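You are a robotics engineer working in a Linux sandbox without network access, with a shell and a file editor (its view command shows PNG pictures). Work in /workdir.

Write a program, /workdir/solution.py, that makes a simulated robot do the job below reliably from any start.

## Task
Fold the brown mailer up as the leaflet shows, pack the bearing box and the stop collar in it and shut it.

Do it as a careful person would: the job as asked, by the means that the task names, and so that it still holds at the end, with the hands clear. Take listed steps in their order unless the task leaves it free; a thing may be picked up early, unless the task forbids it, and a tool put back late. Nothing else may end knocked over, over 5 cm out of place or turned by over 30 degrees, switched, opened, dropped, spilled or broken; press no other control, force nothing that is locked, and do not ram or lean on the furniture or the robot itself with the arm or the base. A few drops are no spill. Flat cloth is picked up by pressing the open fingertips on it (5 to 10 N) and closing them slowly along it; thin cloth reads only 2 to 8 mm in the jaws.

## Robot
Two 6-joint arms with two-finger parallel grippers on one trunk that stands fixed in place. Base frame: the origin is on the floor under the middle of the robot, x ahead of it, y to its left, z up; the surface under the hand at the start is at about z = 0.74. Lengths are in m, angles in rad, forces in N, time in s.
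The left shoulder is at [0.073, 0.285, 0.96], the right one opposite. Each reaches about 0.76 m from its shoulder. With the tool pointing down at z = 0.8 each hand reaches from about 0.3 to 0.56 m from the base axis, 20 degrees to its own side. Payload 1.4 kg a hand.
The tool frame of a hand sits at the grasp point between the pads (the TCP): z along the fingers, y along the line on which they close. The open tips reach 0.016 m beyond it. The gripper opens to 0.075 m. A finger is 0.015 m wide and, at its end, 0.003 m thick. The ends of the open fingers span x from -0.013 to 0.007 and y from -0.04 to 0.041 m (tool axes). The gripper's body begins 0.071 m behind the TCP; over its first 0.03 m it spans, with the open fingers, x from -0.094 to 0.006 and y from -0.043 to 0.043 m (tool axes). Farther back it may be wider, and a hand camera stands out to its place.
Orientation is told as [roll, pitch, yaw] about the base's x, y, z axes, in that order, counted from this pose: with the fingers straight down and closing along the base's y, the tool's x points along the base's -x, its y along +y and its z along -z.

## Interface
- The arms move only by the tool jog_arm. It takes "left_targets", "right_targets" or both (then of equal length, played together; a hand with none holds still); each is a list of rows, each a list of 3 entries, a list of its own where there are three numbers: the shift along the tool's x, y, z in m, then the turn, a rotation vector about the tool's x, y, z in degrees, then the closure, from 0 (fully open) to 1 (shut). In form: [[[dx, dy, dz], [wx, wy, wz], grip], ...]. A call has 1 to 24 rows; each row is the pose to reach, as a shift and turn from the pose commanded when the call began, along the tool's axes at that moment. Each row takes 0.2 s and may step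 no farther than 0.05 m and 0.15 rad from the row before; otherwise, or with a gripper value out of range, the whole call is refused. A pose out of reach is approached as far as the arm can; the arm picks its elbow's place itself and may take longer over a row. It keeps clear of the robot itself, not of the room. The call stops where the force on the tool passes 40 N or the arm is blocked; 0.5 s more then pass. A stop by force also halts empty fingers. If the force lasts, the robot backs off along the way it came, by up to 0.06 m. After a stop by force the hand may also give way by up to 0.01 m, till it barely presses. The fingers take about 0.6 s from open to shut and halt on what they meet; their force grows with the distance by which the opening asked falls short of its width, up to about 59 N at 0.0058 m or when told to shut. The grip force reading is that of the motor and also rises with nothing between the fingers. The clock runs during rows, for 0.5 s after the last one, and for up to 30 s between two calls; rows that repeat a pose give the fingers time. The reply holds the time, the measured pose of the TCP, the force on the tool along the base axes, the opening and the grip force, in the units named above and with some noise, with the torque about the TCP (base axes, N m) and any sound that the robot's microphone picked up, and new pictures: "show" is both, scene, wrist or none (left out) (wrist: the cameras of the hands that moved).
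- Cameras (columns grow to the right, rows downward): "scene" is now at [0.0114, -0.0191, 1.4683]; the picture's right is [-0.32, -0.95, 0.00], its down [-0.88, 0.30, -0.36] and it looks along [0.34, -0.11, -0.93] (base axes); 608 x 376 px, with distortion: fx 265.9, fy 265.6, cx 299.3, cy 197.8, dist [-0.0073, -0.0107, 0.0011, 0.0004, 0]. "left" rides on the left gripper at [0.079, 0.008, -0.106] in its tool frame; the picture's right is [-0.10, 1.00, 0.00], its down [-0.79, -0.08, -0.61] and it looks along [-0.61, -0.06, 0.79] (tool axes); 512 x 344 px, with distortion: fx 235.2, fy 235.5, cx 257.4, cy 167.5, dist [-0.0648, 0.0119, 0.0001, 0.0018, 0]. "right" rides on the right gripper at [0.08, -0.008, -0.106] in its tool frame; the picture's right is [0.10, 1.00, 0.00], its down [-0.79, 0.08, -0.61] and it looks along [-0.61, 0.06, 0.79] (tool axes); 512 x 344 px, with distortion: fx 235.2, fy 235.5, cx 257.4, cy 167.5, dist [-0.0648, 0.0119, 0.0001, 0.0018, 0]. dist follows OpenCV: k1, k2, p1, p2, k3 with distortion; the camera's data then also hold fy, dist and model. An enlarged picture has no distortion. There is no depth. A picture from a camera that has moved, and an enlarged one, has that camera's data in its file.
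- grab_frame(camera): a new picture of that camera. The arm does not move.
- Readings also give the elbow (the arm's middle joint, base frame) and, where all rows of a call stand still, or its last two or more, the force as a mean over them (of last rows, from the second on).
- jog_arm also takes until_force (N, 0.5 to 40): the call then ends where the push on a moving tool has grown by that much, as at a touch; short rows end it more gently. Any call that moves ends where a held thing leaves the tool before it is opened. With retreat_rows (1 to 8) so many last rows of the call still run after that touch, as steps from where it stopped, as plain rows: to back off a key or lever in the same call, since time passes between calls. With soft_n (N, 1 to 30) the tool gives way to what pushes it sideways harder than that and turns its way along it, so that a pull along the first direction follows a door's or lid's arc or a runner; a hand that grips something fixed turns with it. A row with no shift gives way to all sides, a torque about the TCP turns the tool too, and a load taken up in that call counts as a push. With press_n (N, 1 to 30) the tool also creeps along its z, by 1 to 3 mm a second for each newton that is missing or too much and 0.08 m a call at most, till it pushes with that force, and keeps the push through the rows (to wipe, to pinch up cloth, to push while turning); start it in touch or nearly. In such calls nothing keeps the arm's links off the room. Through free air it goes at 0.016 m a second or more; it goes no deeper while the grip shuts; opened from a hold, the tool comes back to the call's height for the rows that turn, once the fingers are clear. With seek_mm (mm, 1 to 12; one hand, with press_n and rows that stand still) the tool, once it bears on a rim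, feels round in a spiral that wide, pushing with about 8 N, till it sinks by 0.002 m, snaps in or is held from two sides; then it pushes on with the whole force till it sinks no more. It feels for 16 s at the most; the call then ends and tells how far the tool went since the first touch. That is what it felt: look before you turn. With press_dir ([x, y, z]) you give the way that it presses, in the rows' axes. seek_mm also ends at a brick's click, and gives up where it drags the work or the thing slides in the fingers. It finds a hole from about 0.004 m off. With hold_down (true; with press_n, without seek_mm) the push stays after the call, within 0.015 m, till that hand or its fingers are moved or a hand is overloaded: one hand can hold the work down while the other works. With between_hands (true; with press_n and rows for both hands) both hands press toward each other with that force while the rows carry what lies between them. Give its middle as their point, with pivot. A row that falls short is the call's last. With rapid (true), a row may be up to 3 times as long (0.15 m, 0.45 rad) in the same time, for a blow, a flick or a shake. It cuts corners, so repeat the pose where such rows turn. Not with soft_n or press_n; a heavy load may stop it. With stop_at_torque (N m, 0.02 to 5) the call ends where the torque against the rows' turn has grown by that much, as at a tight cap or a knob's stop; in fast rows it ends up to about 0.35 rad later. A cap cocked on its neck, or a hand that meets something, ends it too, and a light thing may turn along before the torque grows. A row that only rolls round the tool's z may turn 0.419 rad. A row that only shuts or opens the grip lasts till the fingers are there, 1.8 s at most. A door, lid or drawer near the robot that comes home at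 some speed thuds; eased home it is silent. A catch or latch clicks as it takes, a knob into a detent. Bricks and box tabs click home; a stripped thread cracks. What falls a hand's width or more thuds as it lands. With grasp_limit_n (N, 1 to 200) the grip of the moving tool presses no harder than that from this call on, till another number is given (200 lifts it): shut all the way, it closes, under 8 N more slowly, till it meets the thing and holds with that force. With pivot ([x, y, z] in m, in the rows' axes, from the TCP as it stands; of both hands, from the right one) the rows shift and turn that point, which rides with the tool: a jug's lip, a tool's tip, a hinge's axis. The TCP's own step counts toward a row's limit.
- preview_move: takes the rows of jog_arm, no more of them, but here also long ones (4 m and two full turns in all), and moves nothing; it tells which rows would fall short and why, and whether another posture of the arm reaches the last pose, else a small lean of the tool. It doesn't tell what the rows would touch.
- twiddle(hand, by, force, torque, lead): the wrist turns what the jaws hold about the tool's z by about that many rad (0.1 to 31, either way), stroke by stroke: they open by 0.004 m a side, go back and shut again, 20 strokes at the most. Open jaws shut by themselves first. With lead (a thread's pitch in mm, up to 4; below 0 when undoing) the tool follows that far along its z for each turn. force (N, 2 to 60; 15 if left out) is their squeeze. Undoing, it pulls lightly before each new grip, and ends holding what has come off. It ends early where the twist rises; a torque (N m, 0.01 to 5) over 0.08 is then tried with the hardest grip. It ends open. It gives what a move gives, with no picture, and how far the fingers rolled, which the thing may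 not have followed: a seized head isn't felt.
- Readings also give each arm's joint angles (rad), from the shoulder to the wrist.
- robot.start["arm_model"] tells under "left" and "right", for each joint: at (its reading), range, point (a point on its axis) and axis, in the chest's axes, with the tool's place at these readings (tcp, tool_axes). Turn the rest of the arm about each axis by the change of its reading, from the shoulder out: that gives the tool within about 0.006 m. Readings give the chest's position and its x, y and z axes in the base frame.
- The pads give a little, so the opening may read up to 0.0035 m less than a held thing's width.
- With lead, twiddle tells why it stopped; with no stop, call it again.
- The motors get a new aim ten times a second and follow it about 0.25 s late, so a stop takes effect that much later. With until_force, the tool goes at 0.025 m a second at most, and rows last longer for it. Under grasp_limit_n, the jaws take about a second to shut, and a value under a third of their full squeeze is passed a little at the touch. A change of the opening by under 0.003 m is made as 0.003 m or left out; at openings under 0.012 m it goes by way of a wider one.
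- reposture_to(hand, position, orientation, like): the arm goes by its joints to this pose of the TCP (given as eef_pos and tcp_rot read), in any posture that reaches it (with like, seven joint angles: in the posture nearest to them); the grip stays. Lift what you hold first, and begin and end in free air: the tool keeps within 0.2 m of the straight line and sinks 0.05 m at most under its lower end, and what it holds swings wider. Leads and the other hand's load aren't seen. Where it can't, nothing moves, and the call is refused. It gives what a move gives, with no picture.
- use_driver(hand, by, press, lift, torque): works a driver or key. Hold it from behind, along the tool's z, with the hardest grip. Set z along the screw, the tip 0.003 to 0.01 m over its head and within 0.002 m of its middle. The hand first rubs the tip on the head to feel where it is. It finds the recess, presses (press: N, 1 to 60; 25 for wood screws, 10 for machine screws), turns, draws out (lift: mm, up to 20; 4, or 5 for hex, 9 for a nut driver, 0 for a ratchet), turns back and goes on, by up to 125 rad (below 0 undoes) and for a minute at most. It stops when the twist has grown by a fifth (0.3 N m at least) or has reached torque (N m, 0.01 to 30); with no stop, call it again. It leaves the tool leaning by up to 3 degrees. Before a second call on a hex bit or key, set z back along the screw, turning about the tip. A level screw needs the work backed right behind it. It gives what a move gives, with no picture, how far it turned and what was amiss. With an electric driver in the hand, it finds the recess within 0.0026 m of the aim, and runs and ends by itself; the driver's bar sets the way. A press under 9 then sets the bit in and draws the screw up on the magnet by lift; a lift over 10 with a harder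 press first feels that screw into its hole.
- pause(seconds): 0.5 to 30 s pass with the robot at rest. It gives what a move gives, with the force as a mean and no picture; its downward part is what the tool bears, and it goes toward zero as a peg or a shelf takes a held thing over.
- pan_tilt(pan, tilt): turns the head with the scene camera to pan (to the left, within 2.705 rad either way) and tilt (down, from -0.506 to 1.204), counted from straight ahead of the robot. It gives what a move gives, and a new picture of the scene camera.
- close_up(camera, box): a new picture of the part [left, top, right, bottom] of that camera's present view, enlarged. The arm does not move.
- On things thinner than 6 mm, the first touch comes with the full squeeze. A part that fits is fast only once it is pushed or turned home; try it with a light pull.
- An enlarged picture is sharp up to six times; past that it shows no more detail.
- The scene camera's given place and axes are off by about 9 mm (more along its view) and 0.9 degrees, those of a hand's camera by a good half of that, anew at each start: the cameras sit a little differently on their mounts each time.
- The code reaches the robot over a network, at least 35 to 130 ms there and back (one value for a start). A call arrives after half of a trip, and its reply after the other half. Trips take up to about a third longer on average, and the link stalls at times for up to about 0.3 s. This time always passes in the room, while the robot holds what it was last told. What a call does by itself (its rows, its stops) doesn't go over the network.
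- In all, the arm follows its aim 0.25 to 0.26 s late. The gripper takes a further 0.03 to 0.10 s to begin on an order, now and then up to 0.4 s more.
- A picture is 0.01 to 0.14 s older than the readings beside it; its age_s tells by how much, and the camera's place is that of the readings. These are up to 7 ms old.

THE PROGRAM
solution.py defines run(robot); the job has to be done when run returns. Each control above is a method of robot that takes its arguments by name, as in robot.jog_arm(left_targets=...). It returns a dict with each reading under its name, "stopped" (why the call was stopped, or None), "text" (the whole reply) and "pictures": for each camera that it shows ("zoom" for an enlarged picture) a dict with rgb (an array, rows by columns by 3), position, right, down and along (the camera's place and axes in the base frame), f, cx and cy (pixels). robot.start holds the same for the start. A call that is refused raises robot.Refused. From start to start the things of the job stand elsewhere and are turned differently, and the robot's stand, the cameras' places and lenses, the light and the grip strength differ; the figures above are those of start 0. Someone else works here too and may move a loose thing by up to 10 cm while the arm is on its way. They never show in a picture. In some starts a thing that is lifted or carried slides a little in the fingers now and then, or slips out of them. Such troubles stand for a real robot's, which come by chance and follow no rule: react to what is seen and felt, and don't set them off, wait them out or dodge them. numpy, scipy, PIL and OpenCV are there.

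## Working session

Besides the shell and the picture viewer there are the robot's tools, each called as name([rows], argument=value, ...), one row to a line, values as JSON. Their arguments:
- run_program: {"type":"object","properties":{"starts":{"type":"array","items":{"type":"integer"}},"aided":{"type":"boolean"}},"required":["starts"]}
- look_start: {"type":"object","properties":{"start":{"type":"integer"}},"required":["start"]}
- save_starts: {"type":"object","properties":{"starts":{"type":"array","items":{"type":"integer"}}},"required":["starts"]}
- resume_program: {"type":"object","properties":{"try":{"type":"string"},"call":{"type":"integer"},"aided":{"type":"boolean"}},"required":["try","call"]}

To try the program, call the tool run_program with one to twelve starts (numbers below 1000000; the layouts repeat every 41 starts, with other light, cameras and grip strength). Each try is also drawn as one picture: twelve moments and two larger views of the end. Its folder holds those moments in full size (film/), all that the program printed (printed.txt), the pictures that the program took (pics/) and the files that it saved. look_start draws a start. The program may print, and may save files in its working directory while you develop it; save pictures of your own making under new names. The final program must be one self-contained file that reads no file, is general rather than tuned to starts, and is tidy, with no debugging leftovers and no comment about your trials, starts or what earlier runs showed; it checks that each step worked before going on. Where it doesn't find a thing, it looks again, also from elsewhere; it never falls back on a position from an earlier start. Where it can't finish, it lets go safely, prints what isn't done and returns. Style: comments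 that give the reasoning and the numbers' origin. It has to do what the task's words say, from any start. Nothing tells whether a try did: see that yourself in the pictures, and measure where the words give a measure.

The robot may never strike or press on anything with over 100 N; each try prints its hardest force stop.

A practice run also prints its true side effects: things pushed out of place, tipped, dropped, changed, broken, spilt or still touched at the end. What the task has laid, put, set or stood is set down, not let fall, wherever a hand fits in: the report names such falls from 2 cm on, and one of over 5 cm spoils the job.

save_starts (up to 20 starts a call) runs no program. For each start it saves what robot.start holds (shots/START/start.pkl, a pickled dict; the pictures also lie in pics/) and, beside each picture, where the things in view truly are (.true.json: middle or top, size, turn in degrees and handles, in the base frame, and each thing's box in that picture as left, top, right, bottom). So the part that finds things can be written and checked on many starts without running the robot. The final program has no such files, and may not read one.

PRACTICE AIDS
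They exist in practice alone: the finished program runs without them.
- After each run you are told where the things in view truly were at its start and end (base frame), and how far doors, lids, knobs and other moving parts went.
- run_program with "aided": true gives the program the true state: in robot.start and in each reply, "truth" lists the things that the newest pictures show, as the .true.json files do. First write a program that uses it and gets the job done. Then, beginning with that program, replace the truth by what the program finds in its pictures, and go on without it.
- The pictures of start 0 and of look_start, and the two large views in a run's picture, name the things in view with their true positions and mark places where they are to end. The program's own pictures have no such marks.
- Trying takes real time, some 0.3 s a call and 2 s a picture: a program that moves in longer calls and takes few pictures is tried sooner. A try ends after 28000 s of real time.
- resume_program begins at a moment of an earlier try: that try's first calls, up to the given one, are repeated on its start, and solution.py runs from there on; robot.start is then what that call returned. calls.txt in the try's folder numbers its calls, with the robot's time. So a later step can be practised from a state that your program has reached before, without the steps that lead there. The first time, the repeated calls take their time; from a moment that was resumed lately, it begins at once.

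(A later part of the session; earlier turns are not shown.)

```bash
cd /workdir; grep -B14 -A3 "^STOP" runs/087_start12/log.txt | tr -s ' ' | cut -c1-170; for s in 16 8; do echo; grep -B8 -m1 "^MISSED lift_front" runs/087_start$s/log.txt | tr -s ' ' | cut -c1-170; done
```

```text
282 563s stood l [-89.5 27.7 44.6] e[3. 6. 5.] F[ 0.2 -0.4 7.1] w2.5 | BW=92 FW=76 LBE=86 LFE=92 LLW=-1 lid=-25 RBE=80 RFE=88 TF=-1 M[445, 6, 741] -95.0
287 572s ear held l [-92.3 -33.9 50.1] e[0. 1. 2.] F[0. 0.1 0.5] w2.5 | BW=92 FW=77 LBE=84 LFE=84 LLW=-1 lid=-25 RBE=80 RFE=88 TF=-1 M[445, 5, 741] -95.0
288 574s stood l [-92.8 -22.9 45.2] e[-0. -1. 5.] F[-0.4 -2.3 5. ] w2.5 | BW=92 FW=92 LBE=84 LFE=84 LLW=-1 lid=-25 RBE=80 RFE=88 TF=-1 M[445, 5, 741] -95.0
locate ('back',) [446. 2.1 -94.5 94. ] moved [ 0.3 -4.4 -0.6] 231 0.89 iou 0.873 | LBE=84 LFE=84 LLW=-1 RBE=80 RFE=88 RLW=21 M[445, 5, 741] -95.0
DONE ('stand_walls', 'left') {'back': 94} | LBE=84 LFE=84 LLW=-1 RBE=80 RFE=88 RLW=21 M[445, 5, 741] -95.0
room ('side_wall', 'left') 68
SAVED 292 before side_wall 579s
294 touch cop 49 F [-0.6 -0.7 -3.7] tips [-233.2 -25.9 -0.1] [-164.2 -26. 3.3] w69.1 g 0.1 | BW=92 FW=92 LBE=84 LFE=84 LLW=-1 lid=-25 RLW=21 M[445, 5, 741] -95.0
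295 down cop -6 F [ -6.9 -2.1 -26.8] tips [-234.7 -23.7 2.3] [-165.9 -23.8 4.7] w68.8 g 0.0 | BW=92 FW=92 LBE=84 LFE=84 LLW=-1 lid=-25 RLW=21 M[445, 5, 742] -95.0
296 down cop -16 F [ -7.1 -0.8 -26.3] tips [-235.5 -23.4 2.8] [-166.7 -23.5 5. ] w68.8 g 0.0 | BW=92 FW=92 LBE=84 LFE=84 LLW=-1 lid=-25 RLW=21 M[445, 5, 742] -95.0
297 closed cop -14 F [ -6.7 -1.1 -25.9] tips [-234.2 -24.1 2.2] [-167.3 -24.3 4.4] w67.0 g 6.2 | BW=92 FW=92 LBE=84 LFE=84 LLW=-1 lid=-25 RLW=21 M[445, 6, 742] -95.0
298 tilting cop -41 F [ -3.6 10.4 -22.5] tips [-226.7 -25.6 30.8] [-169.9 -26.2 6.2] w61.9 g 8.4 | BW=92 FW=92 LBE=84 LFE=84 LIW=25 LLW=-1 lid=-25 RFE=88 RLW=21 M[445, 6,
299 tilted cop -47 F [ -3.8 13. -20. ] tips [-223.9 -26. 37.7] [-170.7 -26.5 6.8] w61.6 g 6.7 | BW=92 FW=92 LBE=84 LFE=84 LIW=31 LLW=-1 lid=-25 RFE=88 RLW=21 M[445, 6, 74
305 606s hold r [28. 12. 11.8] e[-6. 3. 3.] F[ 1. 0.4 22.5] w0.0 | BW=92 FW=92 LIW=9 lid=-25 RBE=80 RFE=88 RLW=21 M[447, 7, 741] -95.0
STOP 306 stopped in row 6 (left hand): the force on the tool passed its limit at 40 N (the readings are from after the stop); the commanded pose is now the measured one
MISSED side_wall stopped in row 6 (left hand): the force on the tool passed its limit at 40 N (the readings are from after the stop); the commanded pose is now the measur
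locate ('left outer', 'lid') [448.3 2.2 -94.1 3.7 -26.7] moved [2.3 0.1 0.4] 220 0.85 iou 0.879 | LBE=84 LFE=84 LIW=11 LLW=-1 LOW=1 LWT=1 RBE=80 RFE=88 RLW=21 M[448, 5, 7
NOT DONE ('side_wall', 'left') {'left outer': 4, 'lid': -27} | LBE=84 LFE=84 LIW=11 LLW=-1 LOW=1 LWT=1 RBE=80 RFE=88 RLW=21 M[448, 5, 741] -94.0

SAVED 109 before lift_front 216s
111 touch cop 40 F [-0.4 -0.3 -7.3] tips [ 55.9 -121.8 1.3] [ 56.3 -47.1 5.4] w74.8 g 0.0 | BW=46 RLW=21 M[455, -120, 741] -85.0
112 down cop 40 F [ -5.3 -6.9 -21.5] tips [ 54.5 -118.2 0.2] [ 54.6 -44.2 5. ] w74.1 g 0.1 | BW=46 RLW=21 M[455, -120, 741] -85.0
113 down cop 39 F [ -4.8 -6.7 -23.7] tips [ 54.9 -117.9 0.3] [ 55.1 -43.9 5.1] w74.1 g 0.0 | BW=46 RLW=21 M[455, -120, 741] -85.0
114 closed cop -14 F [ -6.1 -1.5 -24.4] tips [ 55.1 -121.8 -0.3] [ 55.1 -57.5 1.8] w64.3 g 10.2 | BW=46 RLW=21 M[455, -120, 742] -85.0
115 tilting cop -22 F [ -4.6 7.5 -19.1] tips [ 56. -101.9 21.7] [ 56. -62.4 4.7] w43.0 g 0.1 | BW=46 RLW=21 M[454, -120, 742] -85.0
CAP 116 right 1.19 [ 0.5 5.5 2.1 -13.9 1. -2.2]
116 tilted cop -16 F [ -2.5 6.3 -12.1] tips [ 54.9 -86.4 16.9] [ 54.8 -64.6 5.2] w24.8 g 0.1 | BW=46 RLW=21 M[454, -120, 742] -85.0
MISSED lift_front the finger did not catch the edge of the card

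room ('lift_front', 'right') 25
SAVED 100 before lift_front 201s
102 touch cop 35 F [-0.5 -0. -7.9] tips [ 54.5 -122.3 2.4] [ 54.9 -47.4 6.2] w75.0 g 0.0 | BW=40 RLW=21 M[446, -77, 742] -100.0
103 down cop -9 F [ -5.7 -2.6 -24.2] tips [ 55.1 -121.5 2.1] [ 55.5 -46.9 5.3] w74.7 g 0.0 | BW=40 RLW=21 M[446, -77, 741] -100.0
104 down cop -25 F [ -6. 0.1 -24.9] tips [ 55.8 -124.1 1. ] [ 56.2 -49.4 3.3] w74.7 g 0.0 | BW=40 RLW=21 M[446, -77, 741] -100.0
105 closed cop -19 F [ -6.2 -1.3 -24.4] tips [ 55.5 -119. 1.7] [ 55.6 -49.8 4.5] w69.3 g 11.7 | BW=40 RLW=21 M[445, -76, 742] -100.0
106 tilting cop -23 F [ -5.2 7.1 -19.5] tips [ 54.5 -90.9 22.2] [ 54.4 -52.7 6.9] w41.1 g 0.1 | BW=40 FW=6 lid=-1 RLW=21 M[445, -76, 742] -100.0
107 tilted cop -14 F [ -2.2 8.7 -16.8] tips [ 55.2 -71.8 15. ] [ 55.1 -57.7 7.9] w15.8 g 0.3 | BW=40 FW=6 lid=-1 RLW=21 M[444, -76, 742] -100.0
MISSED lift_front the finger did not catch the edge of the card
```

```bash
cd /workdir; for r in runs/08[57]_start*; do grep -A12 "before side_wall" $r/log.txt | grep -E " under " | tr -s ' ' | sed -E 's/.* under ([lr]) (.*) w[0-9.]+ \|.*([LR]IW=[0-9-]+).*/\1 \2 \3/; s/.* under ([lr]) (.*) w[0-9.]+ \|.*/\1 \2/' | tr '\n' ';'; echo; done | sed 's/\[ /[/g; s/\. / /g; s/\.\]/]/g'; grep -h "locate ('tuck'" runs/08[357]_start*/log.txt | tr -s ' ' | sed -E 's/.*\) \[(.*)\] moved.*\|.*(TF=[0-9]+).*/\1 \2/' | awk '{print $(NF-1),$NF}' | tr '\n' ';'; ls runs/087_start55/pics | tail -12 | tr '\n' ' '; cat src/i_shut.py
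```

```text
l [-223.4 -3.3 1.7] e[-12 5 -0] F[-5.4 0.3 2.5] LIW=8;r [219 -5.3 2.8] e[8 3 1] F[3.3 -1.6 1.8] RIW=10;
l [-219.6 -4.2 2.3] e[-9 4 0] F[-3.1 -1.4 1.4] LIW=9;r [218.4 -2.5 4 ] e[7 6 2] F[2.5 0.9 2.9] RIW=9;
l [-216.2 -5.8 1.8] e[-5 2 -0] F[-2.1 -0.2 0.3] LIW=11;r [218.8 -5 2.7] e[8 3 1] F[2.9 0.6 1.3] RIW=9;
l [-222.4 -5.3 1.8] e[-11 3 -0] F[-2.8 -0.6 1.8] LIW=11;
l [-220.4 -5.5 -0.7] e[-9 2 -3] F[-3.9 2.3 0 ] LIW=10;r [217.3 -8.4 1.3] e[6 -0 -1] F[2.3 -2.2 2.9] RIW=9;
r [217.8 -3.5 3.2] e[7 4 1] F[2.6 0.2 1.7] RIW=10;l [-220.8 -5.9 2.1] e[-10 2 0] F[-1.9 -1.3 2.5] RIW=92;
l [-221.1 -2.1 1.9] e[-10 6 -0] F[-4.9 1.9 0.3] LIW=10;r [221.2 -5 2.7] e[10 3 1] F[7.4 -0.3 4.1] RIW=8;
l [-219.9 -4 1.3] e[-9 4 -1] F[-4.4 2 0.2] LIW=9;r [221 -3.6 3.5] e[10 4 2] F[3.7 -1.3 1.9] RIW=7;

l [-220.2 -3.1 2.5] e[-9 5 1] F[-3.3 1.2 0.1] LIW=9;r [218.1 -3.8 3.3] e[7 4 1] F[3.2 1.4 1.9] RIW=9;
l [-222.7 -4.3 1.1] e[-12 4 -1] F[-1.9 1 0.1] LIW=10;r [219.2 -5.4 1.4] e[8 3 -1] F[4.7 0.1 2.4] RIW=8;
l [-219 -6.6 1.9] e[-8 1 -0] F[-2.4 0.6 -0.2] LIW=9;r [219.5 -1.5 4.2] e[8 7 2] F[3.7 1.1 2.4] RIW=8;
l [-218.3 -5.8 2.4] e[-7 2 0] F[-4.4 0.5 2.9] LIW=10;r [221.9 -5.2 1 ] e[11 3 -1] F[5.1 0.6 0 ] RIW=10;
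l [-219 -4.9 1.7] e[-8 3 -0] F[-3.1 0.4 0.6] LIW=9;r [220.9 -3.4 2.3] e[10 5 0] F[4.3 1.5 1.7] RIW=8;
l [-219.4 -2.3 2.6] e[-8 6 1] F[-3.9 0.6 2 ] LIW=8;r [221 -3.6 2.3] e[10 4 0] F[5.2 1.3 2.1] RIW=9;
l [-222.9 -4 2.4] e[-12 4 0] F[-4.7 0.1 2.3] LIW=8;r [219.1 -3.2 3.2] e[8 5 1] F[4.6 0.9 1.4] RIW=10;
l [-220.1 -4.7 1.3] e[-9 3 -1] F[-3 0.7 -0.4] LIW=10;r [220.4 -0.4 3.9] e[9 8 2] F[4.8 1.5 2.3] RIW=8;
l [-224.2 -5.4 1.1] e[-13 3 -1] F[-6 -1.4 1.9] LIW=7;r [218.4 -3.7 3.2] e[7 4 1] F[4.6 1.1 2.3] RIW=10;
l [-219.9 -1.8 3.7] e[-9 6 2] F[-4.4 1.6 1.9] LIW=9;r [217.3 -7.4 1.3] e[6 1 -1] F[1.7 -1.4 1.2] RIW=10;

575_zoom.json 575_zoom.png 579_zoom.json 579_zoom.png 580_zoom.json 580_zoom.png 582_scene.json 582_scene.png 583_zoom.json 583_zoom.png 585_scene.json 585_scene.png from h_fold import *  #DEV


def facing(back, jaw):
    """Lean and roll of a hand whose wrist lies toward back and whose finger 1 lies toward jaw."""
    z = -unit(back)
    y = unit(jaw - (jaw @ z) * z)
    return attitude_of(np.column_stack([np.cross(y, z), y, z]))


class Shutter(Folder):
    def on_wall(self, hand):
        way = self.way(hand, (91, -22, WALL + CARD), (30, -8, 0))
        self.rig.go({hand: way.but(way.point - 60 * way.pose[:3, 2])})
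        self.touch(hand, way, 12)
        self.rig.go({hand: self.rig.here(hand, 26 * unit(0.4 * way.pose[:3, 2] - UP))}, step=14, settle=1)
        self.st('on wall', hand)

    def at_tuck(self, hand, lid, fold, slant, width=20, back=0, shift=0):
        T = panel_poses({**self.angles, 'lid': lid, 'tuck': fold})['tuck']
        wrist = vec(sin(slant), cos(slant), 0)
        lean = facing(T[:3, :3] @ wrist, T[:3, 2])
        return self.way(hand, apply(T, (35, TUCK_Y + 21, shift) + back * wrist), lean, width)

    def take_tuck(self, hand, tilt, slant, squeeze):
        rig, lid = self.rig, self.angles['lid'] - 4
        fold = max(tilt - lid, self.angles.get('tuck', 0))
        shift = -0.3 * (fold - self.angles.get('tuck', 0))
        rig.go({hand: [self.at_tuck(hand, lid, fold + 20, slant, OPENING, 110, shift - 16),
                       self.at_tuck(hand, lid, fold, slant, OPENING, 70, shift)]})
        rig.go({hand: [self.at_tuck(hand, lid, fold, slant, OPENING, 0, shift), self.at_tuck(hand, lid, fold, slant, 45, 0, -2)]}, step=15)
        rig.gripping.add(hand)
        rig.go({hand: rig.way[hand]}, settle=4, grasp_limit_n=squeeze)
        self.st('gripped', hand)
        self.angles['lid'] = lid
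        return lid

    def leave_tuck(self, hand):
        rig = self.rig
        rig.go({hand: rig.here(hand)}, step=10)
        rig.gripping.discard(hand)
        here = rig.here(hand).but(width=60)
        rig.go({hand: here}, settle=3, grasp_limit_n=200)
        rig.go({hand: here.but(here.point - 75 * here.pose[:3, 2])}, step=25)

    def fold_wing(self, hand):
        self.take_tuck(OTHER[hand], 2, 58, 45)
        self.crease_wing(hand)
        self.leave_tuck(OTHER[hand])

    def bend_tuck(self, hand):
        lid = self.take_tuck(hand, 19, 35, 30)
        self.rig.go({hand: self.at_tuck(hand, min(lid, -25), 106, 35)}, step=15, settle=1)
        self.st('bent', hand)
        self.rig.go({hand: self.at_tuck(hand, lid, 58, 35)}, step=15)
        self.leave_tuck(hand)
        self.angles['tuck'] = 56

    def crease_wing(self, hand, gap=14):
        rig, R = self.rig, turn(0, max(self.angles['back'] + self.angles['lid'] + 2, 71))
        lean = facing(R @ (cos(28), sin(28), 0), -R[:, 2])

        def path(fold, out=38, off=3):
            point, push = self.on('right wing', WING_X + out, LID_Y + 66, -off, right_wing=fold)
            return self.way(hand, point, lean, np.interp(fold, (15, 70, 110, 140), (0, 62, 62, 44)), -1, push)
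        rig.go({hand: [path(0, 90, -20).but(force=0), path(0, 80, 12).but(force=0)]})
        rig.go({hand: path(0, 38, 12).but(force=0)}, step=20)
        self.st('behind', hand)
        self.bend(hand, path, 0, 138, 0.8, 7, stride=18)
        rig.go({hand: path(162).but(force=2 * path(162).force, width=36)}, step=8, settle=1)
        self.st('deep', hand)
        middle = Way.of(rig.way[hand].pose, 36)
        rig.go({hand: middle.but(width=gap)}, settle=3)
        self.st('pinched', hand)
        rig.go({hand: middle.but(width=70)}, settle=3)
        rig.go({hand: [path(110).but(force=0), path(80, 38, 12).but(force=0), path(80, 38, 50).but(force=0)]}, step=15)
        self.angles[hand + ' wing'] = 90

    def lower_lid(self, hand):
        rig, start = self.rig, self.angles['lid']

        def path(lid, off=4, x=64):
            point, push = self.on('lid', x, LID_Y + 85, -off, lid=lid)
            return self.way(hand, point, (np.interp(lid, (10, 70), (52, 30)), -7, 0), 0, 0, push)
        rig.go({hand: [path(start, -30, 150).but(force=0), path(start, 26, 110).but(force=0), path(start, 26).but(force=0)]}, step=30)
        reached = self.bend(hand, path, start, 78, 0.8, 6, stride=18)
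        self.ease(hand, path, reached, 25)
        self.let_go(hand, (60, 0, 50))
        self.angles['lid'] = 40

    def tuck_in(self, hand):
        rig, start = self.rig, self.angles['lid']

        def finger(lid, fold, off=2.5):
            point, push = self.on('tuck', -12, TUCK_Y + 38, -off, lid=lid, tuck=fold)
            return self.way(hand, point, (26, -24, 90), 56, 1, push)

        def path(fold):
            return finger(np.interp(fold, (56, 112), (start, 53)), fold)
        rig.go({hand: [finger(start, 56, 70).but(force=0), finger(start, 56, 14).but(force=0)]}, step=30)
        self.bend(hand, path, 56, 110, 0.5, 7, stride=15)
        force = rig.way[hand].force
        for lid in (55, 60, 65, 70, 71, 71):
            way = finger(lid, 114)
            force = force + 0.14 * (way.point - rig.point(hand))
            rig.go({hand: way.but(force=force)}, step=5, settle=1)
            self.st(f'enter {lid} {force.round(1)}', hand)
        rig.go({hand: rig.here(hand, force - 3 * UP, -way.offset[1])}, step=5, settle=1)
        self.st('rear', hand)

        def presser(lid, force):
            point, push = self.on('lid', -12, LID_Y + 58, -2.5, lid=lid)
            return self.way(hand, point, (18, 0, 90), OPENING, -1, force * push)
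        for lid, force in ((78, 6), (91, 9), (91, 16)):
            rig.go({hand: presser(lid, force)}, step=7, settle=1)
            self.st(f'lid {lid} clicks {rig.clicks}', hand)
        self.let_go(hand)
        self.angles.update(lid=90, tuck=90)

    def shut(self, hand):
        self.on_wall(OTHER[hand])
        for action, fold, least in ((self.bend_tuck, 'tuck', 40), (self.lower_lid, 'lid', 25)):
            if self.angles.get(fold, 0) < least:
                action(hand)
                self.rest(hand)
                self.locate('lid', 'tuck')
                if self.angles[fold] < least:
                    raise Missed(f'the {fold} has sprung back')
        self.tuck_in(hand)
        self.let_go(OTHER[hand], (40, 0, 60))
```

```bash
cd /workdir; ls; wc -l src/*.py; cat /tmp/ed14.py; cat /tmp/sol_main.py; cat sm
```

```text
__pycache__
benches.pkl
chk.py
dry.py
ex.py
kin.py
lg
lib.py
maps.py
model.py
mont.py
offc.py
p1.py
p2.py
p3.py
p4.py
p5.py
p6.py
pics
plan.py
q1.py
q2.py
q3.py
q4.py
r2
replay.py
rr
runs
shots
sm
solution.py
src
start0
states.py
surv
t1.py
t_cal.py
t_cal2.py
t_cal3.py
t_col.py
t_find.py
t_fing.py
t_item.py
t_or.py
v
vv
   110 src/a_geom.py
   140 src/b_arm.py
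    90 src/c_mailer.py
   244 src/d_vision.py
    13 src/dev.py
   136 src/e_bench.py
   128 src/e_calib.py
   290 src/f_rig.py
   260 src/g_job.py
   295 src/h_fold.py
   130 src/i_shut.py
   231 src/j_move.py
   174 src/k_goods.py
   161 src/l_run.py
  2402 total
import re
def sub(f,a,b,n=1):
    p='/workdir/src/'+f; s=open(p).read()
    assert s.count(a)>=1,(f,a[:60])
    assert n!=1 or s.count(a)==1,(f,a[:60],s.count(a))
    open(p,'w').write(s.replace(a,b))
def cut(f,a,b):
    p='/workdir/src/'+f; s=open(p).read(); i=s.index(a); k=s.index(b,i); open(p,'w').write(s[:i]+s[k:]); return s[i:k]
import sys; sys.path.insert(0,'/workdir/src')
from l_run import *
def run(robot):
    j=Foreman(robot)
    try:
        j.prepare(); j.work(); log('FINISHED')
    except Exception:
        import traceback; log(traceback.format_exc()[-700:])
    finally:
        robot.pan_tilt(pan=2.5,tilt=-0.5)
#!/bin/bash
# sm RUN [tail]: one line per start with the steps done, then the tail of the log
for d in $(ls -d /workdir/runs/$1_start* | sort -V); do echo "== $(basename $d) done=$(grep -c '^DONE' $d/log.txt) missed=$(grep -c '^MISSED' $d/log.txt) notdone=$(grep -c '^NOT DONE' $d/log.txt) $(tail -1 $d/calls.txt | cut -c1-14)"; tr -s ' ' < $d/log.txt | sed 's/\[ /[/g; s/ \]/]/g; s/\. / /g; s/\.\]/]/g' | grep -E "${Y:-^(NOT DONE|MISSED|STOP|FINISHED|REACH|[a-z_]*\.?Failed|[A-Za-z]*Error)}" | tail -${2:-3} | cut -c1-${W:-200}; done; date +%d.%H:%M
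```

```bash
cd /workdir; cat src/a_geom.py src/b_arm.py
```

```text
from dev import log  #DEV
from contextlib import suppress
from copy import copy
from functools import lru_cache

import cv2
import numpy as np
from scipy.optimize import least_squares
from scipy.spatial.transform import Rotation

TABLE = 740.0                       # height of the bench top in the base frame
SIDE = {'left': 1, 'right': -1}     # sign of each shoulder's y in the base frame
OTHER = {'left': 'right', 'right': 'left'}
UP = np.array([0.0, 0.0, 1.0])


class Failed(Exception):
    """A step did not work out and cannot be repeated with any hope."""


class Missed(Exception):
    """A move went otherwise than planned; the step may be tried again after a look."""


# ---------------------------------------------------------------- geometry

def vec(*v):
    return np.array(v, float)


def unit(v):
    return np.asarray(v, float) / np.linalg.norm(v)


def sin(deg):
    return np.sin(np.radians(deg))


def cos(deg):
    return np.cos(np.radians(deg))


def angle(y, x):
    return np.degrees(np.arctan2(y, x))


def wrap(deg):
    return (deg + 180) % 360 - 180


def turn(axis, deg):
    """Rotation about axis 0, 1 or 2, or many such."""
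    i, j = (axis + 1) % 3, (axis + 2) % 3
    R, s = np.zeros(np.shape(deg) + (3, 3)), sin(deg)
    R[..., i, i] = R[..., j, j] = cos(deg)
    R[..., axis, axis], R[..., j, i], R[..., i, j] = 1, s, -s
    return R


def rot(v):
    return Rotation.from_rotvec(v, degrees=True).as_matrix()


def rotvec(R):
    return Rotation.from_matrix(R).as_rotvec(degrees=True)


def pose(R=np.eye(3), p=(0, 0, 0)):
    T = np.zeros(R.shape[:-2] + (4, 4))
    T[..., :3, :3], T[..., :3, 3], T[..., 3, 3] = R, p, 1
    return T


def inverse(T):
    return pose(T[:3, :3].T, -T[:3, :3].T @ T[:3, 3])


def apply(T, points):
    """Points taken through a pose, or through each of many poses."""
    points = np.asarray(points, float)
    return points @ np.swapaxes(T[..., :3, :3], -1, -2) + (T[..., None, :3, 3] if points.ndim > 1 else T[..., :3, 3])


def nudge(v):
    """Pose of a small shift v[:3] and turn v[3:6]."""
    return pose(rot(v[3:6]), v[:3])


def as_nudge(T):
    return np.r_[T[:3, 3], rotvec(T[:3, :3])]


def on_table(place):
    """Pose of a thing that lies on the bench at place = (x, y, yaw), or of many."""
    place = np.asarray(place, float)
    return pose(turn(2, place[..., 2]), place * (1, 1, 0) + TABLE * UP)


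def block(xs, ys, zs):
    return np.array([(x, y, z) for x in xs for y in ys for z in zs], float)


def box_gap(points, solid):
    """How far points lie outside the upright box round a solid; inside, it is negative."""
    return np.maximum(solid.min(0) - points, points - solid.max(0)).max(-1)


def between(value, knots, *columns):
    """Each column of a table, interpolated at value."""
    return vec(*(np.interp(value, knots, column) for column in columns))
from a_geom import *  #DEV


# ---------------------------------------------------------------- the arms

# Link lengths and joint ranges are those of robot.start["arm_model"].
JOINT_AXES = (2, 1, 1, 1, 0, 2)
LINKS = np.array([(20, 0, 0), (0, 0, 264), (-60, 0, 245), (0, 0, 74), (0, 0, 0), (44, 0, 166.3)])
JOINT_LOW = vec(-148, -88, 2, -88, -88, -118)
JOINT_HIGH = vec(148, 118, 175, 88, 88, 118)
TOOL_DOWN = np.diag([-1.0, 1.0, -1.0])     # roll, pitch and yaw count from here
OPENING = 75.0
TIP = 16.0                                 # the fingertips lie this far beyond the TCP

# Give of the joints in rad per N m, measured by pressing on the bench: the motors'
# springs, which the readings show, and the gears behind them, which they do not.
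MOTOR_GIVE = 1 / vec(80, 80, 80, 10, 10, 10)
GEAR_GIVE = vec(0.0005, 0.0005, 0.002, 0.01, 0.015, 0.02)
# The robot calls an arm blocked once a big joint trails its aim by 10.5 degrees or a wrist joint by 13.
MOST_GIVE = vec(9.7, 9.7, 9.7, 11.7, 11.7, 11.7)

# What is calibrated for an arm, with its usual value and spread: six joint zeros,
# shift and tilt of the shoulder, shift and tilt of the hand camera on its mount.
ARM_USUAL = np.r_[0, 0.4, 0.4, 0, 0, 0, 2, 0, -1, 0, -0.8, 0, np.zeros(6)]
ARM_SPREAD = vec(0.7, 0.7, 0.8, 3.5, 1.7, 2.7, 3.5, 2.5, 2.5, 0.3, 0.4, 0.3, 4, 4, 4, 0.4, 0.4, 0.4)
# The tool is off by degrees but only by millimetres. So a joint's zero comes with the shift
# that keeps the tool in place in the usual posture: these are its levers, in mm a degree.
LEVERS = np.array([(0, 1, 4.7, 3.7, 0, 0), (-5.5, 0, 0, 0, 2.8, -0.8), (0, 4.2, 3, -0.8, 0, 0)])


class Arm:
    """Kinematics of one arm, and the link between its readings and its true pose."""

    def __init__(self, name):
        self.name = name
        self.shoulder = vec(60, 300 * SIDE[name], 960)
        self.errors = ARM_USUAL.copy()

    def joints(self, reply):
        """The six real joints out of the seven that are read, the same way round on both arms."""
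        j, s = np.degrees(reply[self.name + '_joint angles']), -SIDE[self.name]
        return vec(s * j[0], j[1], j[3], j[4], s * (j[5] - 90), s * j[6])

    def chain(self, q):
        """Tool pose, and a point on each joint's axis with that axis."""
        p, R = self.shoulder, np.eye(3)
        points, axes = np.zeros((2, *q.shape, 3))
        for k, (axis, link) in enumerate(zip(JOINT_AXES, LINKS)):
            R = R @ turn(axis, q[..., k])
            points[..., k, :], axes[..., k, :] = p, R[..., axis]
            p = p + R @ link
        return pose(R, p), points, axes

    def solve(self, T):
        """Joint angles for tool poses (one or many), and the degrees left to the nearest limit."""
        R = T[..., :3, :3]
        x, y, z = np.moveaxis(T[..., :3, 3] - R @ LINKS[5] - self.shoulder, -1, 0)
        swing = angle(y, x)
        c, s = cos(swing)[..., None], sin(swing)[..., None]
        ahead, aside = c * R[..., 0, :] + s * R[..., 1, :], c * R[..., 1, :] - s * R[..., 0, :]
        pitch = angle(ahead[..., 2], R[..., 2, 2]) % 360
        out = np.hypot(x, y) - LINKS[0, 0] - LINKS[3, 2] * sin(pitch)
        up = z - LINKS[3, 2] * cos(pitch)
        a, b = LINKS[1, 2], np.linalg.norm(LINKS[2])
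        stretch = (out ** 2 + up ** 2 - a ** 2 - b ** 2) / (2 * a * b)
        bend = np.degrees(np.arccos(np.clip(stretch, -1, 1)))
        lean = angle(out, up) - angle(b * sin(bend), a + b * cos(bend))
        elbow = bend + angle(-LINKS[2, 0], LINKS[2, 2])
        q = np.stack([swing, lean, elbow, wrap(pitch - lean - elbow),
                      np.degrees(np.arcsin(np.clip(-aside[..., 2], -1, 1))), angle(aside[..., 0], aside[..., 1])], -1)
        # A straight elbow is a limit too. It comes so suddenly that it is counted in mm, 3 to the degree.
        straight = (a + b - 3 - np.hypot(out, up)) / 3
        return q, np.minimum(np.minimum(q - JOINT_LOW, JOINT_HIGH - q).min(-1), straight)

    def mounting(self, errors):
        return pose(p=self.shoulder) @ nudge(errors[6:12]) @ pose(p=-self.shoulder)

    def torques(self, q, point, force):
        _, points, axes = self.chain(q)
        return (np.cross(axes, point[..., None, :] - points) * force[..., None, :]).sum(-1) / 1000

    def true_pose(self, q, errors=None, load=None, at=TIP * UP):
        """Where the tool truly is at the readings q, with the force load on its point at."""
        errors = self.errors if errors is None else errors
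        if load is not None:
            q = q + np.degrees(GEAR_GIVE * self.torques(q, apply(self.chain(q)[0], at), load))
        return self.mounting(errors) @ self.chain(q + errors[:6])[0]

    def margin(self, T):
        q, left = self.solve(inverse(self.mounting(self.errors)) @ T)
        q = q - self.errors[:6]
        return np.minimum(left, np.minimum(q - JOINT_LOW, JOINT_HIGH - q).min(-1))

    def aim(self, T, point, force):
        """The pose to command so that the tool truly stands at T and pushes with force at point."""
        q = self.solve(inverse(self.mounting(self.errors)) @ T)[0]
        give = np.degrees((MOTOR_GIVE + GEAR_GIVE) * self.torques(q, point, force))
        self.asked = give  #DEV
        give = give / np.maximum(abs(give / MOST_GIVE).max(-1, keepdims=True), 1)
        return self.chain(q + give - self.errors[:6])[0]

    def wrist_motor(self, T):
        """Points round the motor that sticks out 97 mm from the wrist, square to the last link."""
        q = self.solve(T)[0]
        swing, pitch = q[..., 0], q[..., 1:4].sum(-1)
        axis = np.stack([cos(swing) * cos(pitch), sin(swing) * cos(pitch), -sin(pitch)], -1)
        return (apply(T, -LINKS[5]) - 70 * axis)[..., None, :] + 24 * block((-1, 1), (-1, 1), (-1, 1))

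    def solids(self, q, width):
        """Hand and links as convex point sets in the base frame, a little oversize."""
        T, points, _ = self.chain(q + self.errors[:6])
        parts = [apply(T, part) for part in hand_solids(width)]
        for a, b, r in ((1, 2, 55), (2, 3, 50), (3, 4, 42)):
            cube = block((-r, r), (-r, r), (-r, r))
            parts.append(np.vstack([points[a] + cube, points[b] + cube]))
        return [apply(self.mounting(self.errors), part) for part in parts]


def hand_solids(width):
    """Fingers, rail, body and camera in tool axes, measured in pictures of the hand."""
    parts = []
    for s in (1, -1):
        # sections of a finger: height, its back edge and its thickness; the front edge is straight
        cuts = [block((back, 6), (s * width / 2, s * (width / 2 + thick)), (z,))
                for z, back, thick in ((16, -6, 2.5), (0, -21, 5.5), (-14, -32, 7.5), (-50, -62, 26), (-64, -94, 26))]
        parts += [np.vstack(pair) for pair in zip(cuts, cuts[1:])]
    return parts + [block((-94, 6), (-46, 46), (-87, -62)), block((-74, -14), (-30, 30), (-190, -87)),
                    block((-14, 70), (-12, 12), (-133, -113)), block((62, 100), (-25, 25), (-135, -95))]


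@lru_cache
def hand_points(width):
    """Corners of the hand's parts and of the wrist, and points between them, for clearance tests."""
    solids = hand_solids(width)
    parts = [solids[3], *solids[7:], block((-42, 42), (-42, 42), (-42, 42)) - LINKS[5]]
    return np.unique(np.vstack([((part[:, None] + part[None]) / 2).reshape(-1, 3) for part in parts]), axis=0)


SHELF = block((-200, 168), (-450, 450), (895, 922))     # the plate that carries the arms
BODY = block((-200, 164), (-440, 440), (0, 925))        # what the robot keeps its hands out of, by preview_move
```

```bash
cd /workdir; cat src/g_job.py
```

```text
from f_rig import *  #DEV


# ---------------------------------------------------------------- finding things

# Lean, roll and height of the hand for the calibration views: between them they move every joint.
SIGHTS = (((10, -10, 0), 110), ((35, 0, 20), 75), ((15, -20, 85), 100), ((20, -15, -40), 90))


class Job:
    """What is known of the mailer and the goods, and the looks and touches that all steps share."""

    def __init__(self, robot):
        self.rig = Rig(robot)
        self.place, self.angles = vec(400, 0, AHEAD), {}      # mid-bench, until the blank is found
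        self.tries = 0      # how often the present step has failed
        self.items = goods()

    def resting(self, hand):
        """Up and to the side, out of the scene camera's view of the mailer."""
        return Way.at((0, np.clip(self.place[1], -110, 110), AHEAD), (-300 * SIDE[hand], 340, 210), (0, 0, 0), OPENING)

    def rest(self, *hands):
        hands = hands or tuple(SIDE)
        self.rig.go({hand: self.resting(hand) for hand in hands})
        for hand in sorted(self.rig.unsure & set(hands)):
            self.rig.confirm(hand)
        self.rig.resting |= set(hands)

    def retreat(self):
        """Opens the jaws a little and draws each hand back along its fingers, then rests."""
        rig = self.rig
        rig.gripping.clear()
        for hand in sorted(set(SIDE) - rig.resting, key=lambda hand: -rig.point(hand)[2]):
            here = Way.of(rig.tool(hand), min(rig.width(hand) + 16 * (rig.width(hand) > 1), OPENING))
            back = here.but(here.point - 70 * here.pose[:3, 2])
            with suppress(Missed):
                rig.go({hand: [here] * 3 + [back, back.raised(max(TABLE + 130 - back.point[2], 0))]}, step=25, grasp_limit_n=200)
        for hand in 2 * tuple(SIDE):
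            if hand not in rig.resting:
                with suppress(Missed):
                    self.rest(hand)

    def attempt(self, action, *arguments):
        """Does something; if a move is stopped, gets clear so that the state can be looked at."""
        try:
            action(*arguments)
            self.rest()
            return True
        except Missed as trouble:
            log('MISSED', action.__name__, trouble)
            self.retreat()
            return False

    def stand_aside(self):
        """Takes both hands out of the view of the whole bench, and gives a picture of it."""
        self.rig.go({hand: [Way.at((0, 0, AHEAD), (-420 * s, 340, 215), (0, -10, 0), OPENING),
                            Way.at((0, 0, AHEAD), (-600 * s, 240, 220), (20 * s, -10, 40 * s), OPENING)]
                     for hand, s in SIDE.items()})
        return self.rig.scene_picture()

    def survey(self):
        """Finds the flat blank and calibrates on it, anew if it has not lain still meanwhile."""
        rig = self.rig
        for _ in range(3):
            picture = self.stand_aside()
            self.place, share = match_mailer(picture, {}, vec(400, -50), 300, np.arange(-180, 180, 4))
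            log('blank', self.place, round(share, 2))
            if share < 0.4:
                continue
            rig.bench = Bench(picture, self.place)
            enough = self.attempt(self.calibrate)
            picture = self.stand_aside()
            self.locate()
            shift = self.place - rig.calibration.place
            if enough and np.linalg.norm(shift[:2]) < 5 and abs(wrap(shift[2])) < 1.5:
                rig.bench = Bench(picture, self.place)
                return
        raise Failed('the flat mailer could not be found and measured')

    def calibrate(self):
        """Shows the blank to all cameras. Each hand needs at least three good views of it."""
        rig = self.rig
        rig.calibration.begin(self.place)
        enough = rig.calibration.add(rig.close_up(np.vstack(footprint(self.place, {}))))
        spots = block((-90, -45, 0, 45, 90), range(-40, 161, 20), (0,))
        for hand in SIDE:
            s = -SIDE[hand]
            for lap, ((lean_x, lean_y, roll), height) in enumerate(SIGHTS * 2):
                if lap >= len(SIGHTS):
                    rig.calibration.review()
                    if rig.calibration.views(hand) >= 4:
                        break
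                lean = (s * lean_x, lean_y, s * roll)
                sight = attitude(*lean) @ (-73, 0, 122)     # from the middle of the view to the fingertips
                ways = [Way.at((*spot[:2], AHEAD), (height + 5 * lap * (lap >= len(SIGHTS))) * sight / sight[2], lean, OPENING)
                        for spot in apply(on_table(self.place), spots)]
                room = rig.room(hand, np.array([way.pose for way in ways]))
                cost = np.hypot(2 * spots[:, 0], spots[:, 1] - 70) + [abs(way.point[0] - 400) for way in ways]
                if room.max() > 12:
                    rig.go({hand: ways[np.where(room > 12, cost, np.inf).argmin()]}, settle=2)
                    rig.calibration.add(rig.hand_picture(hand))
            enough &= rig.calibration.views(hand) >= 3
            self.rest(hand)
        self.place = rig.calibration.place
        log('calibrated', round(rig.calibration.cost), self.place, *(a.errors[:6].round(1) for a in rig.arms.values()))
        if not enough:
            raise Missed('too few views of the blank were usable')

    def locate(self, *names):
        """Measures the mailer's place and the named folds in an enlarged scene picture."""
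        rig = self.rig
        for _ in range(3):
            corners = np.vstack(footprint(self.place, self.angles))
            picture = rig.close_up(np.vstack([corners + shift for shift in block((-15, 15), (-15, 15), (0,))]))
            camera, brown = inverse(picture.pose), warmth(cv2.GaussianBlur(picture.rgb, (0, 0), 1)) > BROWN
            seen = picture.hidden == 0

            def model(x):
                angles = {**self.angles, **dict(zip(names, x[3:]))}
                return [{name: camera @ on_table(x[:3]) @ T for name, T in panel_poses(angles).items()}]

            def overlap(x):
                cover = card_cover(picture, model(x)[0]) > 0
                return np.sum(cover & brown & seen) / max(np.sum((cover | brown) & seen), 1)

            def fitted(x):
                fit = EdgeFit([picture], model, x, [15, 15, 5] + [20] * len(names), (20, 14, 9, 5, 3, 2))
                log('locate', names, fit.x.round(1), 'moved', (fit.x[:3] - self.place).round(1), fit.count(), round(fit.share(), 2), 'iou', round(overlap(fit.x), 3), self.true())
                return fit.x

            x = fitted(np.r_[self.place, [self.angles.get(name, 0) for name in names]])
            # Edges are sought only near the model, so a fold that stands quite otherwise is found by its area.
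            for k in range(3, len(x)):
                other = max((np.r_[x[:k], fold, x[k + 1:]] for fold in range(-30, 111, 10)), key=overlap)
                if overlap(other) > overlap(x) + 0.004:
                    x = max(x, fitted(other), key=overlap)
            self.picture = picture  #DEV
            if overlap(x) > 0.75:
                self.place = x[:3]
                self.angles.update(zip(names, x[3:]))
                return
            yaws = self.place[2] + np.arange(-44, 45, 4)
            self.place, _ = match_mailer(rig.scene_picture(), self.angles, self.place[:2], 140, yaws)
            log('searched', self.place, _)
        raise Failed('the mailer does not look as it should')

    def see(self, item, picture, around=None, floor=0):
        """Looks for the item in a picture and notes its place; tells whether it was found."""
        spot = item.spot(picture, self.rig.bench, around)
        if spot is None:
            return False
        if picture is self.rig.overview:
            picture = self.rig.close_up(block((-65, 65), (-65, 65), (0,)) + (*spot, TABLE))
        ends = np.array([picture.pose[:3, 3], (*spot, TABLE + 10)])
        frames = {name: on_table(self.place) @ T for name, T in panel_poses(self.angles).items()}
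        screens = [apply(T, RINGS[name]) for name, T in frames.items() if apply(inverse(T), ends)[:, 2].prod() < 0]
        picture.hide(screens, max(5, int(picture.focal[0] / 130)))
        place = item.fit(picture, spot, floor)
        if place is not None:
            item.place = place
        return place is not None

    def find(self, item):
        """Looks for the item over the whole bench, then with the hand cameras where the robot hides it."""
        rig = self.rig
        if self.see(item, self.stand_aside()):
            return
        for out, roll in ((470, 70), (180, -60), (330, 0), (150, 75)):
            for hand, s in SIDE.items():
                rig.go({hand: Way.at((0, 0, AHEAD), (-out * s, 330, 200), (0, 0, -roll * s), OPENING)}, settle=1)
                found = self.see(item, rig.hand_picture(hand))
                self.rest(hand)
                if found:
                    return
        raise Failed(f'the {item.name} cannot be found')

    def way(self, hand, point, lean, width=0, finger=0, force=(0, 0, 0)):
        """A waypoint in the mailer frame, written for the right hand and mirrored for the left."""
        s = -SIDE[hand]
        flip = vec(s, 1, 1)
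        return Way.at(self.place, flip * point, vec(s, 1, s) * lean, width, s * finger, flip * force)

    def tip(self, hand):
        """Where the hand's point is, in the coordinates of way()."""
        return apply(inverse(on_table(self.place)), self.rig.point(hand)) * (-SIDE[hand], 1, 1)

    def touch(self, hand, way, height=70):
        """Comes down on a waypoint. Joint friction keeps the hand up to 5 mm above its aim."""
        self.rig.go({hand: [way.raised(height), way.raised(12)]})
        self.rig.go({hand: way.raised(-7)}, step=7, settle=1)

    def hold(self, hand, spot, lean=(25, 0, 90), width=OPENING, force=20, height=70):
        way = self.way(hand, (*spot, CARD), lean, width)
        self.touch(hand, way, height)
        self.rig.go({hand: self.rig.here(hand, force * unit(0.6 * way.pose[:3, 2] - UP))}, step=14, settle=1)
        self.st('hold', hand)

    def let_go(self, hand, shift=(0, 0, 60)):
        here = self.rig.here(hand)
        shift = turn(2, self.place[2]) @ (vec(-SIDE[hand], 1, 1) * shift)
        self.rig.go({hand: [here, here.but(here.point + shift)]}, step=25)

    def peel(self, hand, edge, heading, to, lean=0, opening=OPENING):
        rig, edge, out = self.rig, vec(*edge, 0), vec(cos(heading), sin(heading), 0)
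        inner = -1 if heading < -45 else 1
        level = rot(lean * out) @ attitude(0, 0, heading + 90 * (1 - inner))
        gap = 6 + 4 * self.tries
        middle = edge + (gap - opening / 2) * out + (CARD / 2 + 6 * abs(sin(lean))) * UP
        down = self.way(hand, middle, attitude_of(rot(-2.5 * np.cross(out, UP)) @ level), opening)
        side = -SIDE[hand] * inner
        hinge, press = np.cross(-side * down.pose[:3, 1], UP), unit(0.4 * down.pose[:3, 2] - UP)
        self.touch(hand, down)
        self.cop('touch', hand)
        for _ in range(2):
            rig.go({hand: rig.here(hand, 26 * press, side * opening / 4)}, step=14, settle=2)
            self.cop('down', hand)
        rig.gripping.add(hand)
        rig.go({hand: rig.way[hand].but(width=opening - 4)}, settle=4, grasp_limit_n=9)
        self.cop('closed', hand)
        width = rig.width(hand)
        pivot = Way.of(rig.tool(hand), width, side * width / 2)
        rows = [{hand: pivot.turned(tilt * hinge).but(force=(26 - 4 * tilt / to) * press)}
                for tilt in (-1, -0.5, *np.linspace(-0.2, 1.6, 10), 2.2, 3, *np.linspace(4, to, 10))]
        rig.play(rows[:-2])
        held = rig.width(hand) > opening - gap - 15
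        self.cop('tilting', hand)
        rig.play(rows[-2:])
        self.cop('tilted', hand)
        rig.gripping.discard(hand)
        rig.play([{hand: rig.way[hand].but(force=force * press, width=opening)} for force in (20, 16, 12, 8, 4)], grasp_limit_n=200)
        rig.go({hand: [rig.here(hand).raised(8), down.raised(60)]}, step=25)
        if not held:
            raise Missed('the finger did not catch the edge of the card')

    def snap(self, tag, half=170, centre=(0, 0, 40)):  #DEV
        p = self.rig.close_up(apply(on_table(self.place), block((-half, half), (-half * .6, half * .6), (0,)) + centre))  #DEV
        cv2.imwrite(f'{self.rig.calls:03d}_{tag}.png', p.rgb[..., ::-1].astype(np.uint8))  #DEV
    #DEV<
    def true(self):
        T=self.rig.truth; ab=lambda n:''.join(w[0] for w in n.split()).upper() if ' ' in n else n
        if 'brown mailer' not in T: return ''
        m=T['brown mailer']
        return '| '+' '.join(f"{ab(n)}={T[n]['now']:.0f}" for n in sorted(self.rig.fresh) if 'now' in T[n] and abs(T[n]['now'])>0.6)+f" M{[round(1000*c) for c in m['centre']]} {m['yaw']}"+(f" tilt {m['tilt']}" if m['tilt'] else '')
    def cop(self,tag,hand):
        if isinstance(self.rig,Rehearsal): return
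        rig=self.rig; T=rig.tool(hand); F=T[:3,:3].T@rig.load(hand); M=T[:3,:3].T@np.array(rig.reply[hand+'_moment'])*1000; G=inverse(on_table(self.place))@T; w=rig.width(hand)
        log(rig.calls,tag,'cop %.0f'%((M[0]+16*F[1])/F[2]) if abs(F[2])>2 else '','F',F.round(1),'tips',*(apply(G,(0,k*w/2,16)).round(1) for k in (1,-1)),'w%.1f'%w,'g',rig.reply[hand+'_gripper_force'],self.true())
    def st(self,tag,*hands):
        if isinstance(self.rig,Rehearsal): return
        rig=self.rig; F=inverse(on_table(self.place))
        log(rig.calls,f"{rig.reply['t']:.0f}s",tag,*(f"{h[0]} {apply(F,rig.point(h)).round(1)} e{(F[:3,:3]@(rig.point(h)-rig.way[h].point)).round(0)} F{(F[:3,:3]@rig.load(h)).round(1)} w{rig.width(h):.1f}" for h in hands or SIDE),self.true())
    def save(self,tag=''):
        j=copy(self); j.rig=copy(self.rig); r=j.rig; r.robot=None; r.reply={k:v for k,v in r.reply.items() if k!='pictures'}; r.pictures=[]
        r.calibration=copy(r.calibration); r.calibration.sights=[]; r.calibration.mounts={}
        pickle.dump(j,open(f'state_{r.calls}.pkl','wb')); log('SAVED',r.calls,tag,f"{r.reply['t']:.0f}s")
    @classmethod
    def restore(cls,robot,run,n):
        j=pickle.load(open(f'/workdir/runs/{run}/state_{n}.pkl','rb')); j.__class__=cls; j.rig.robot=robot; return j
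    #DEV>
```

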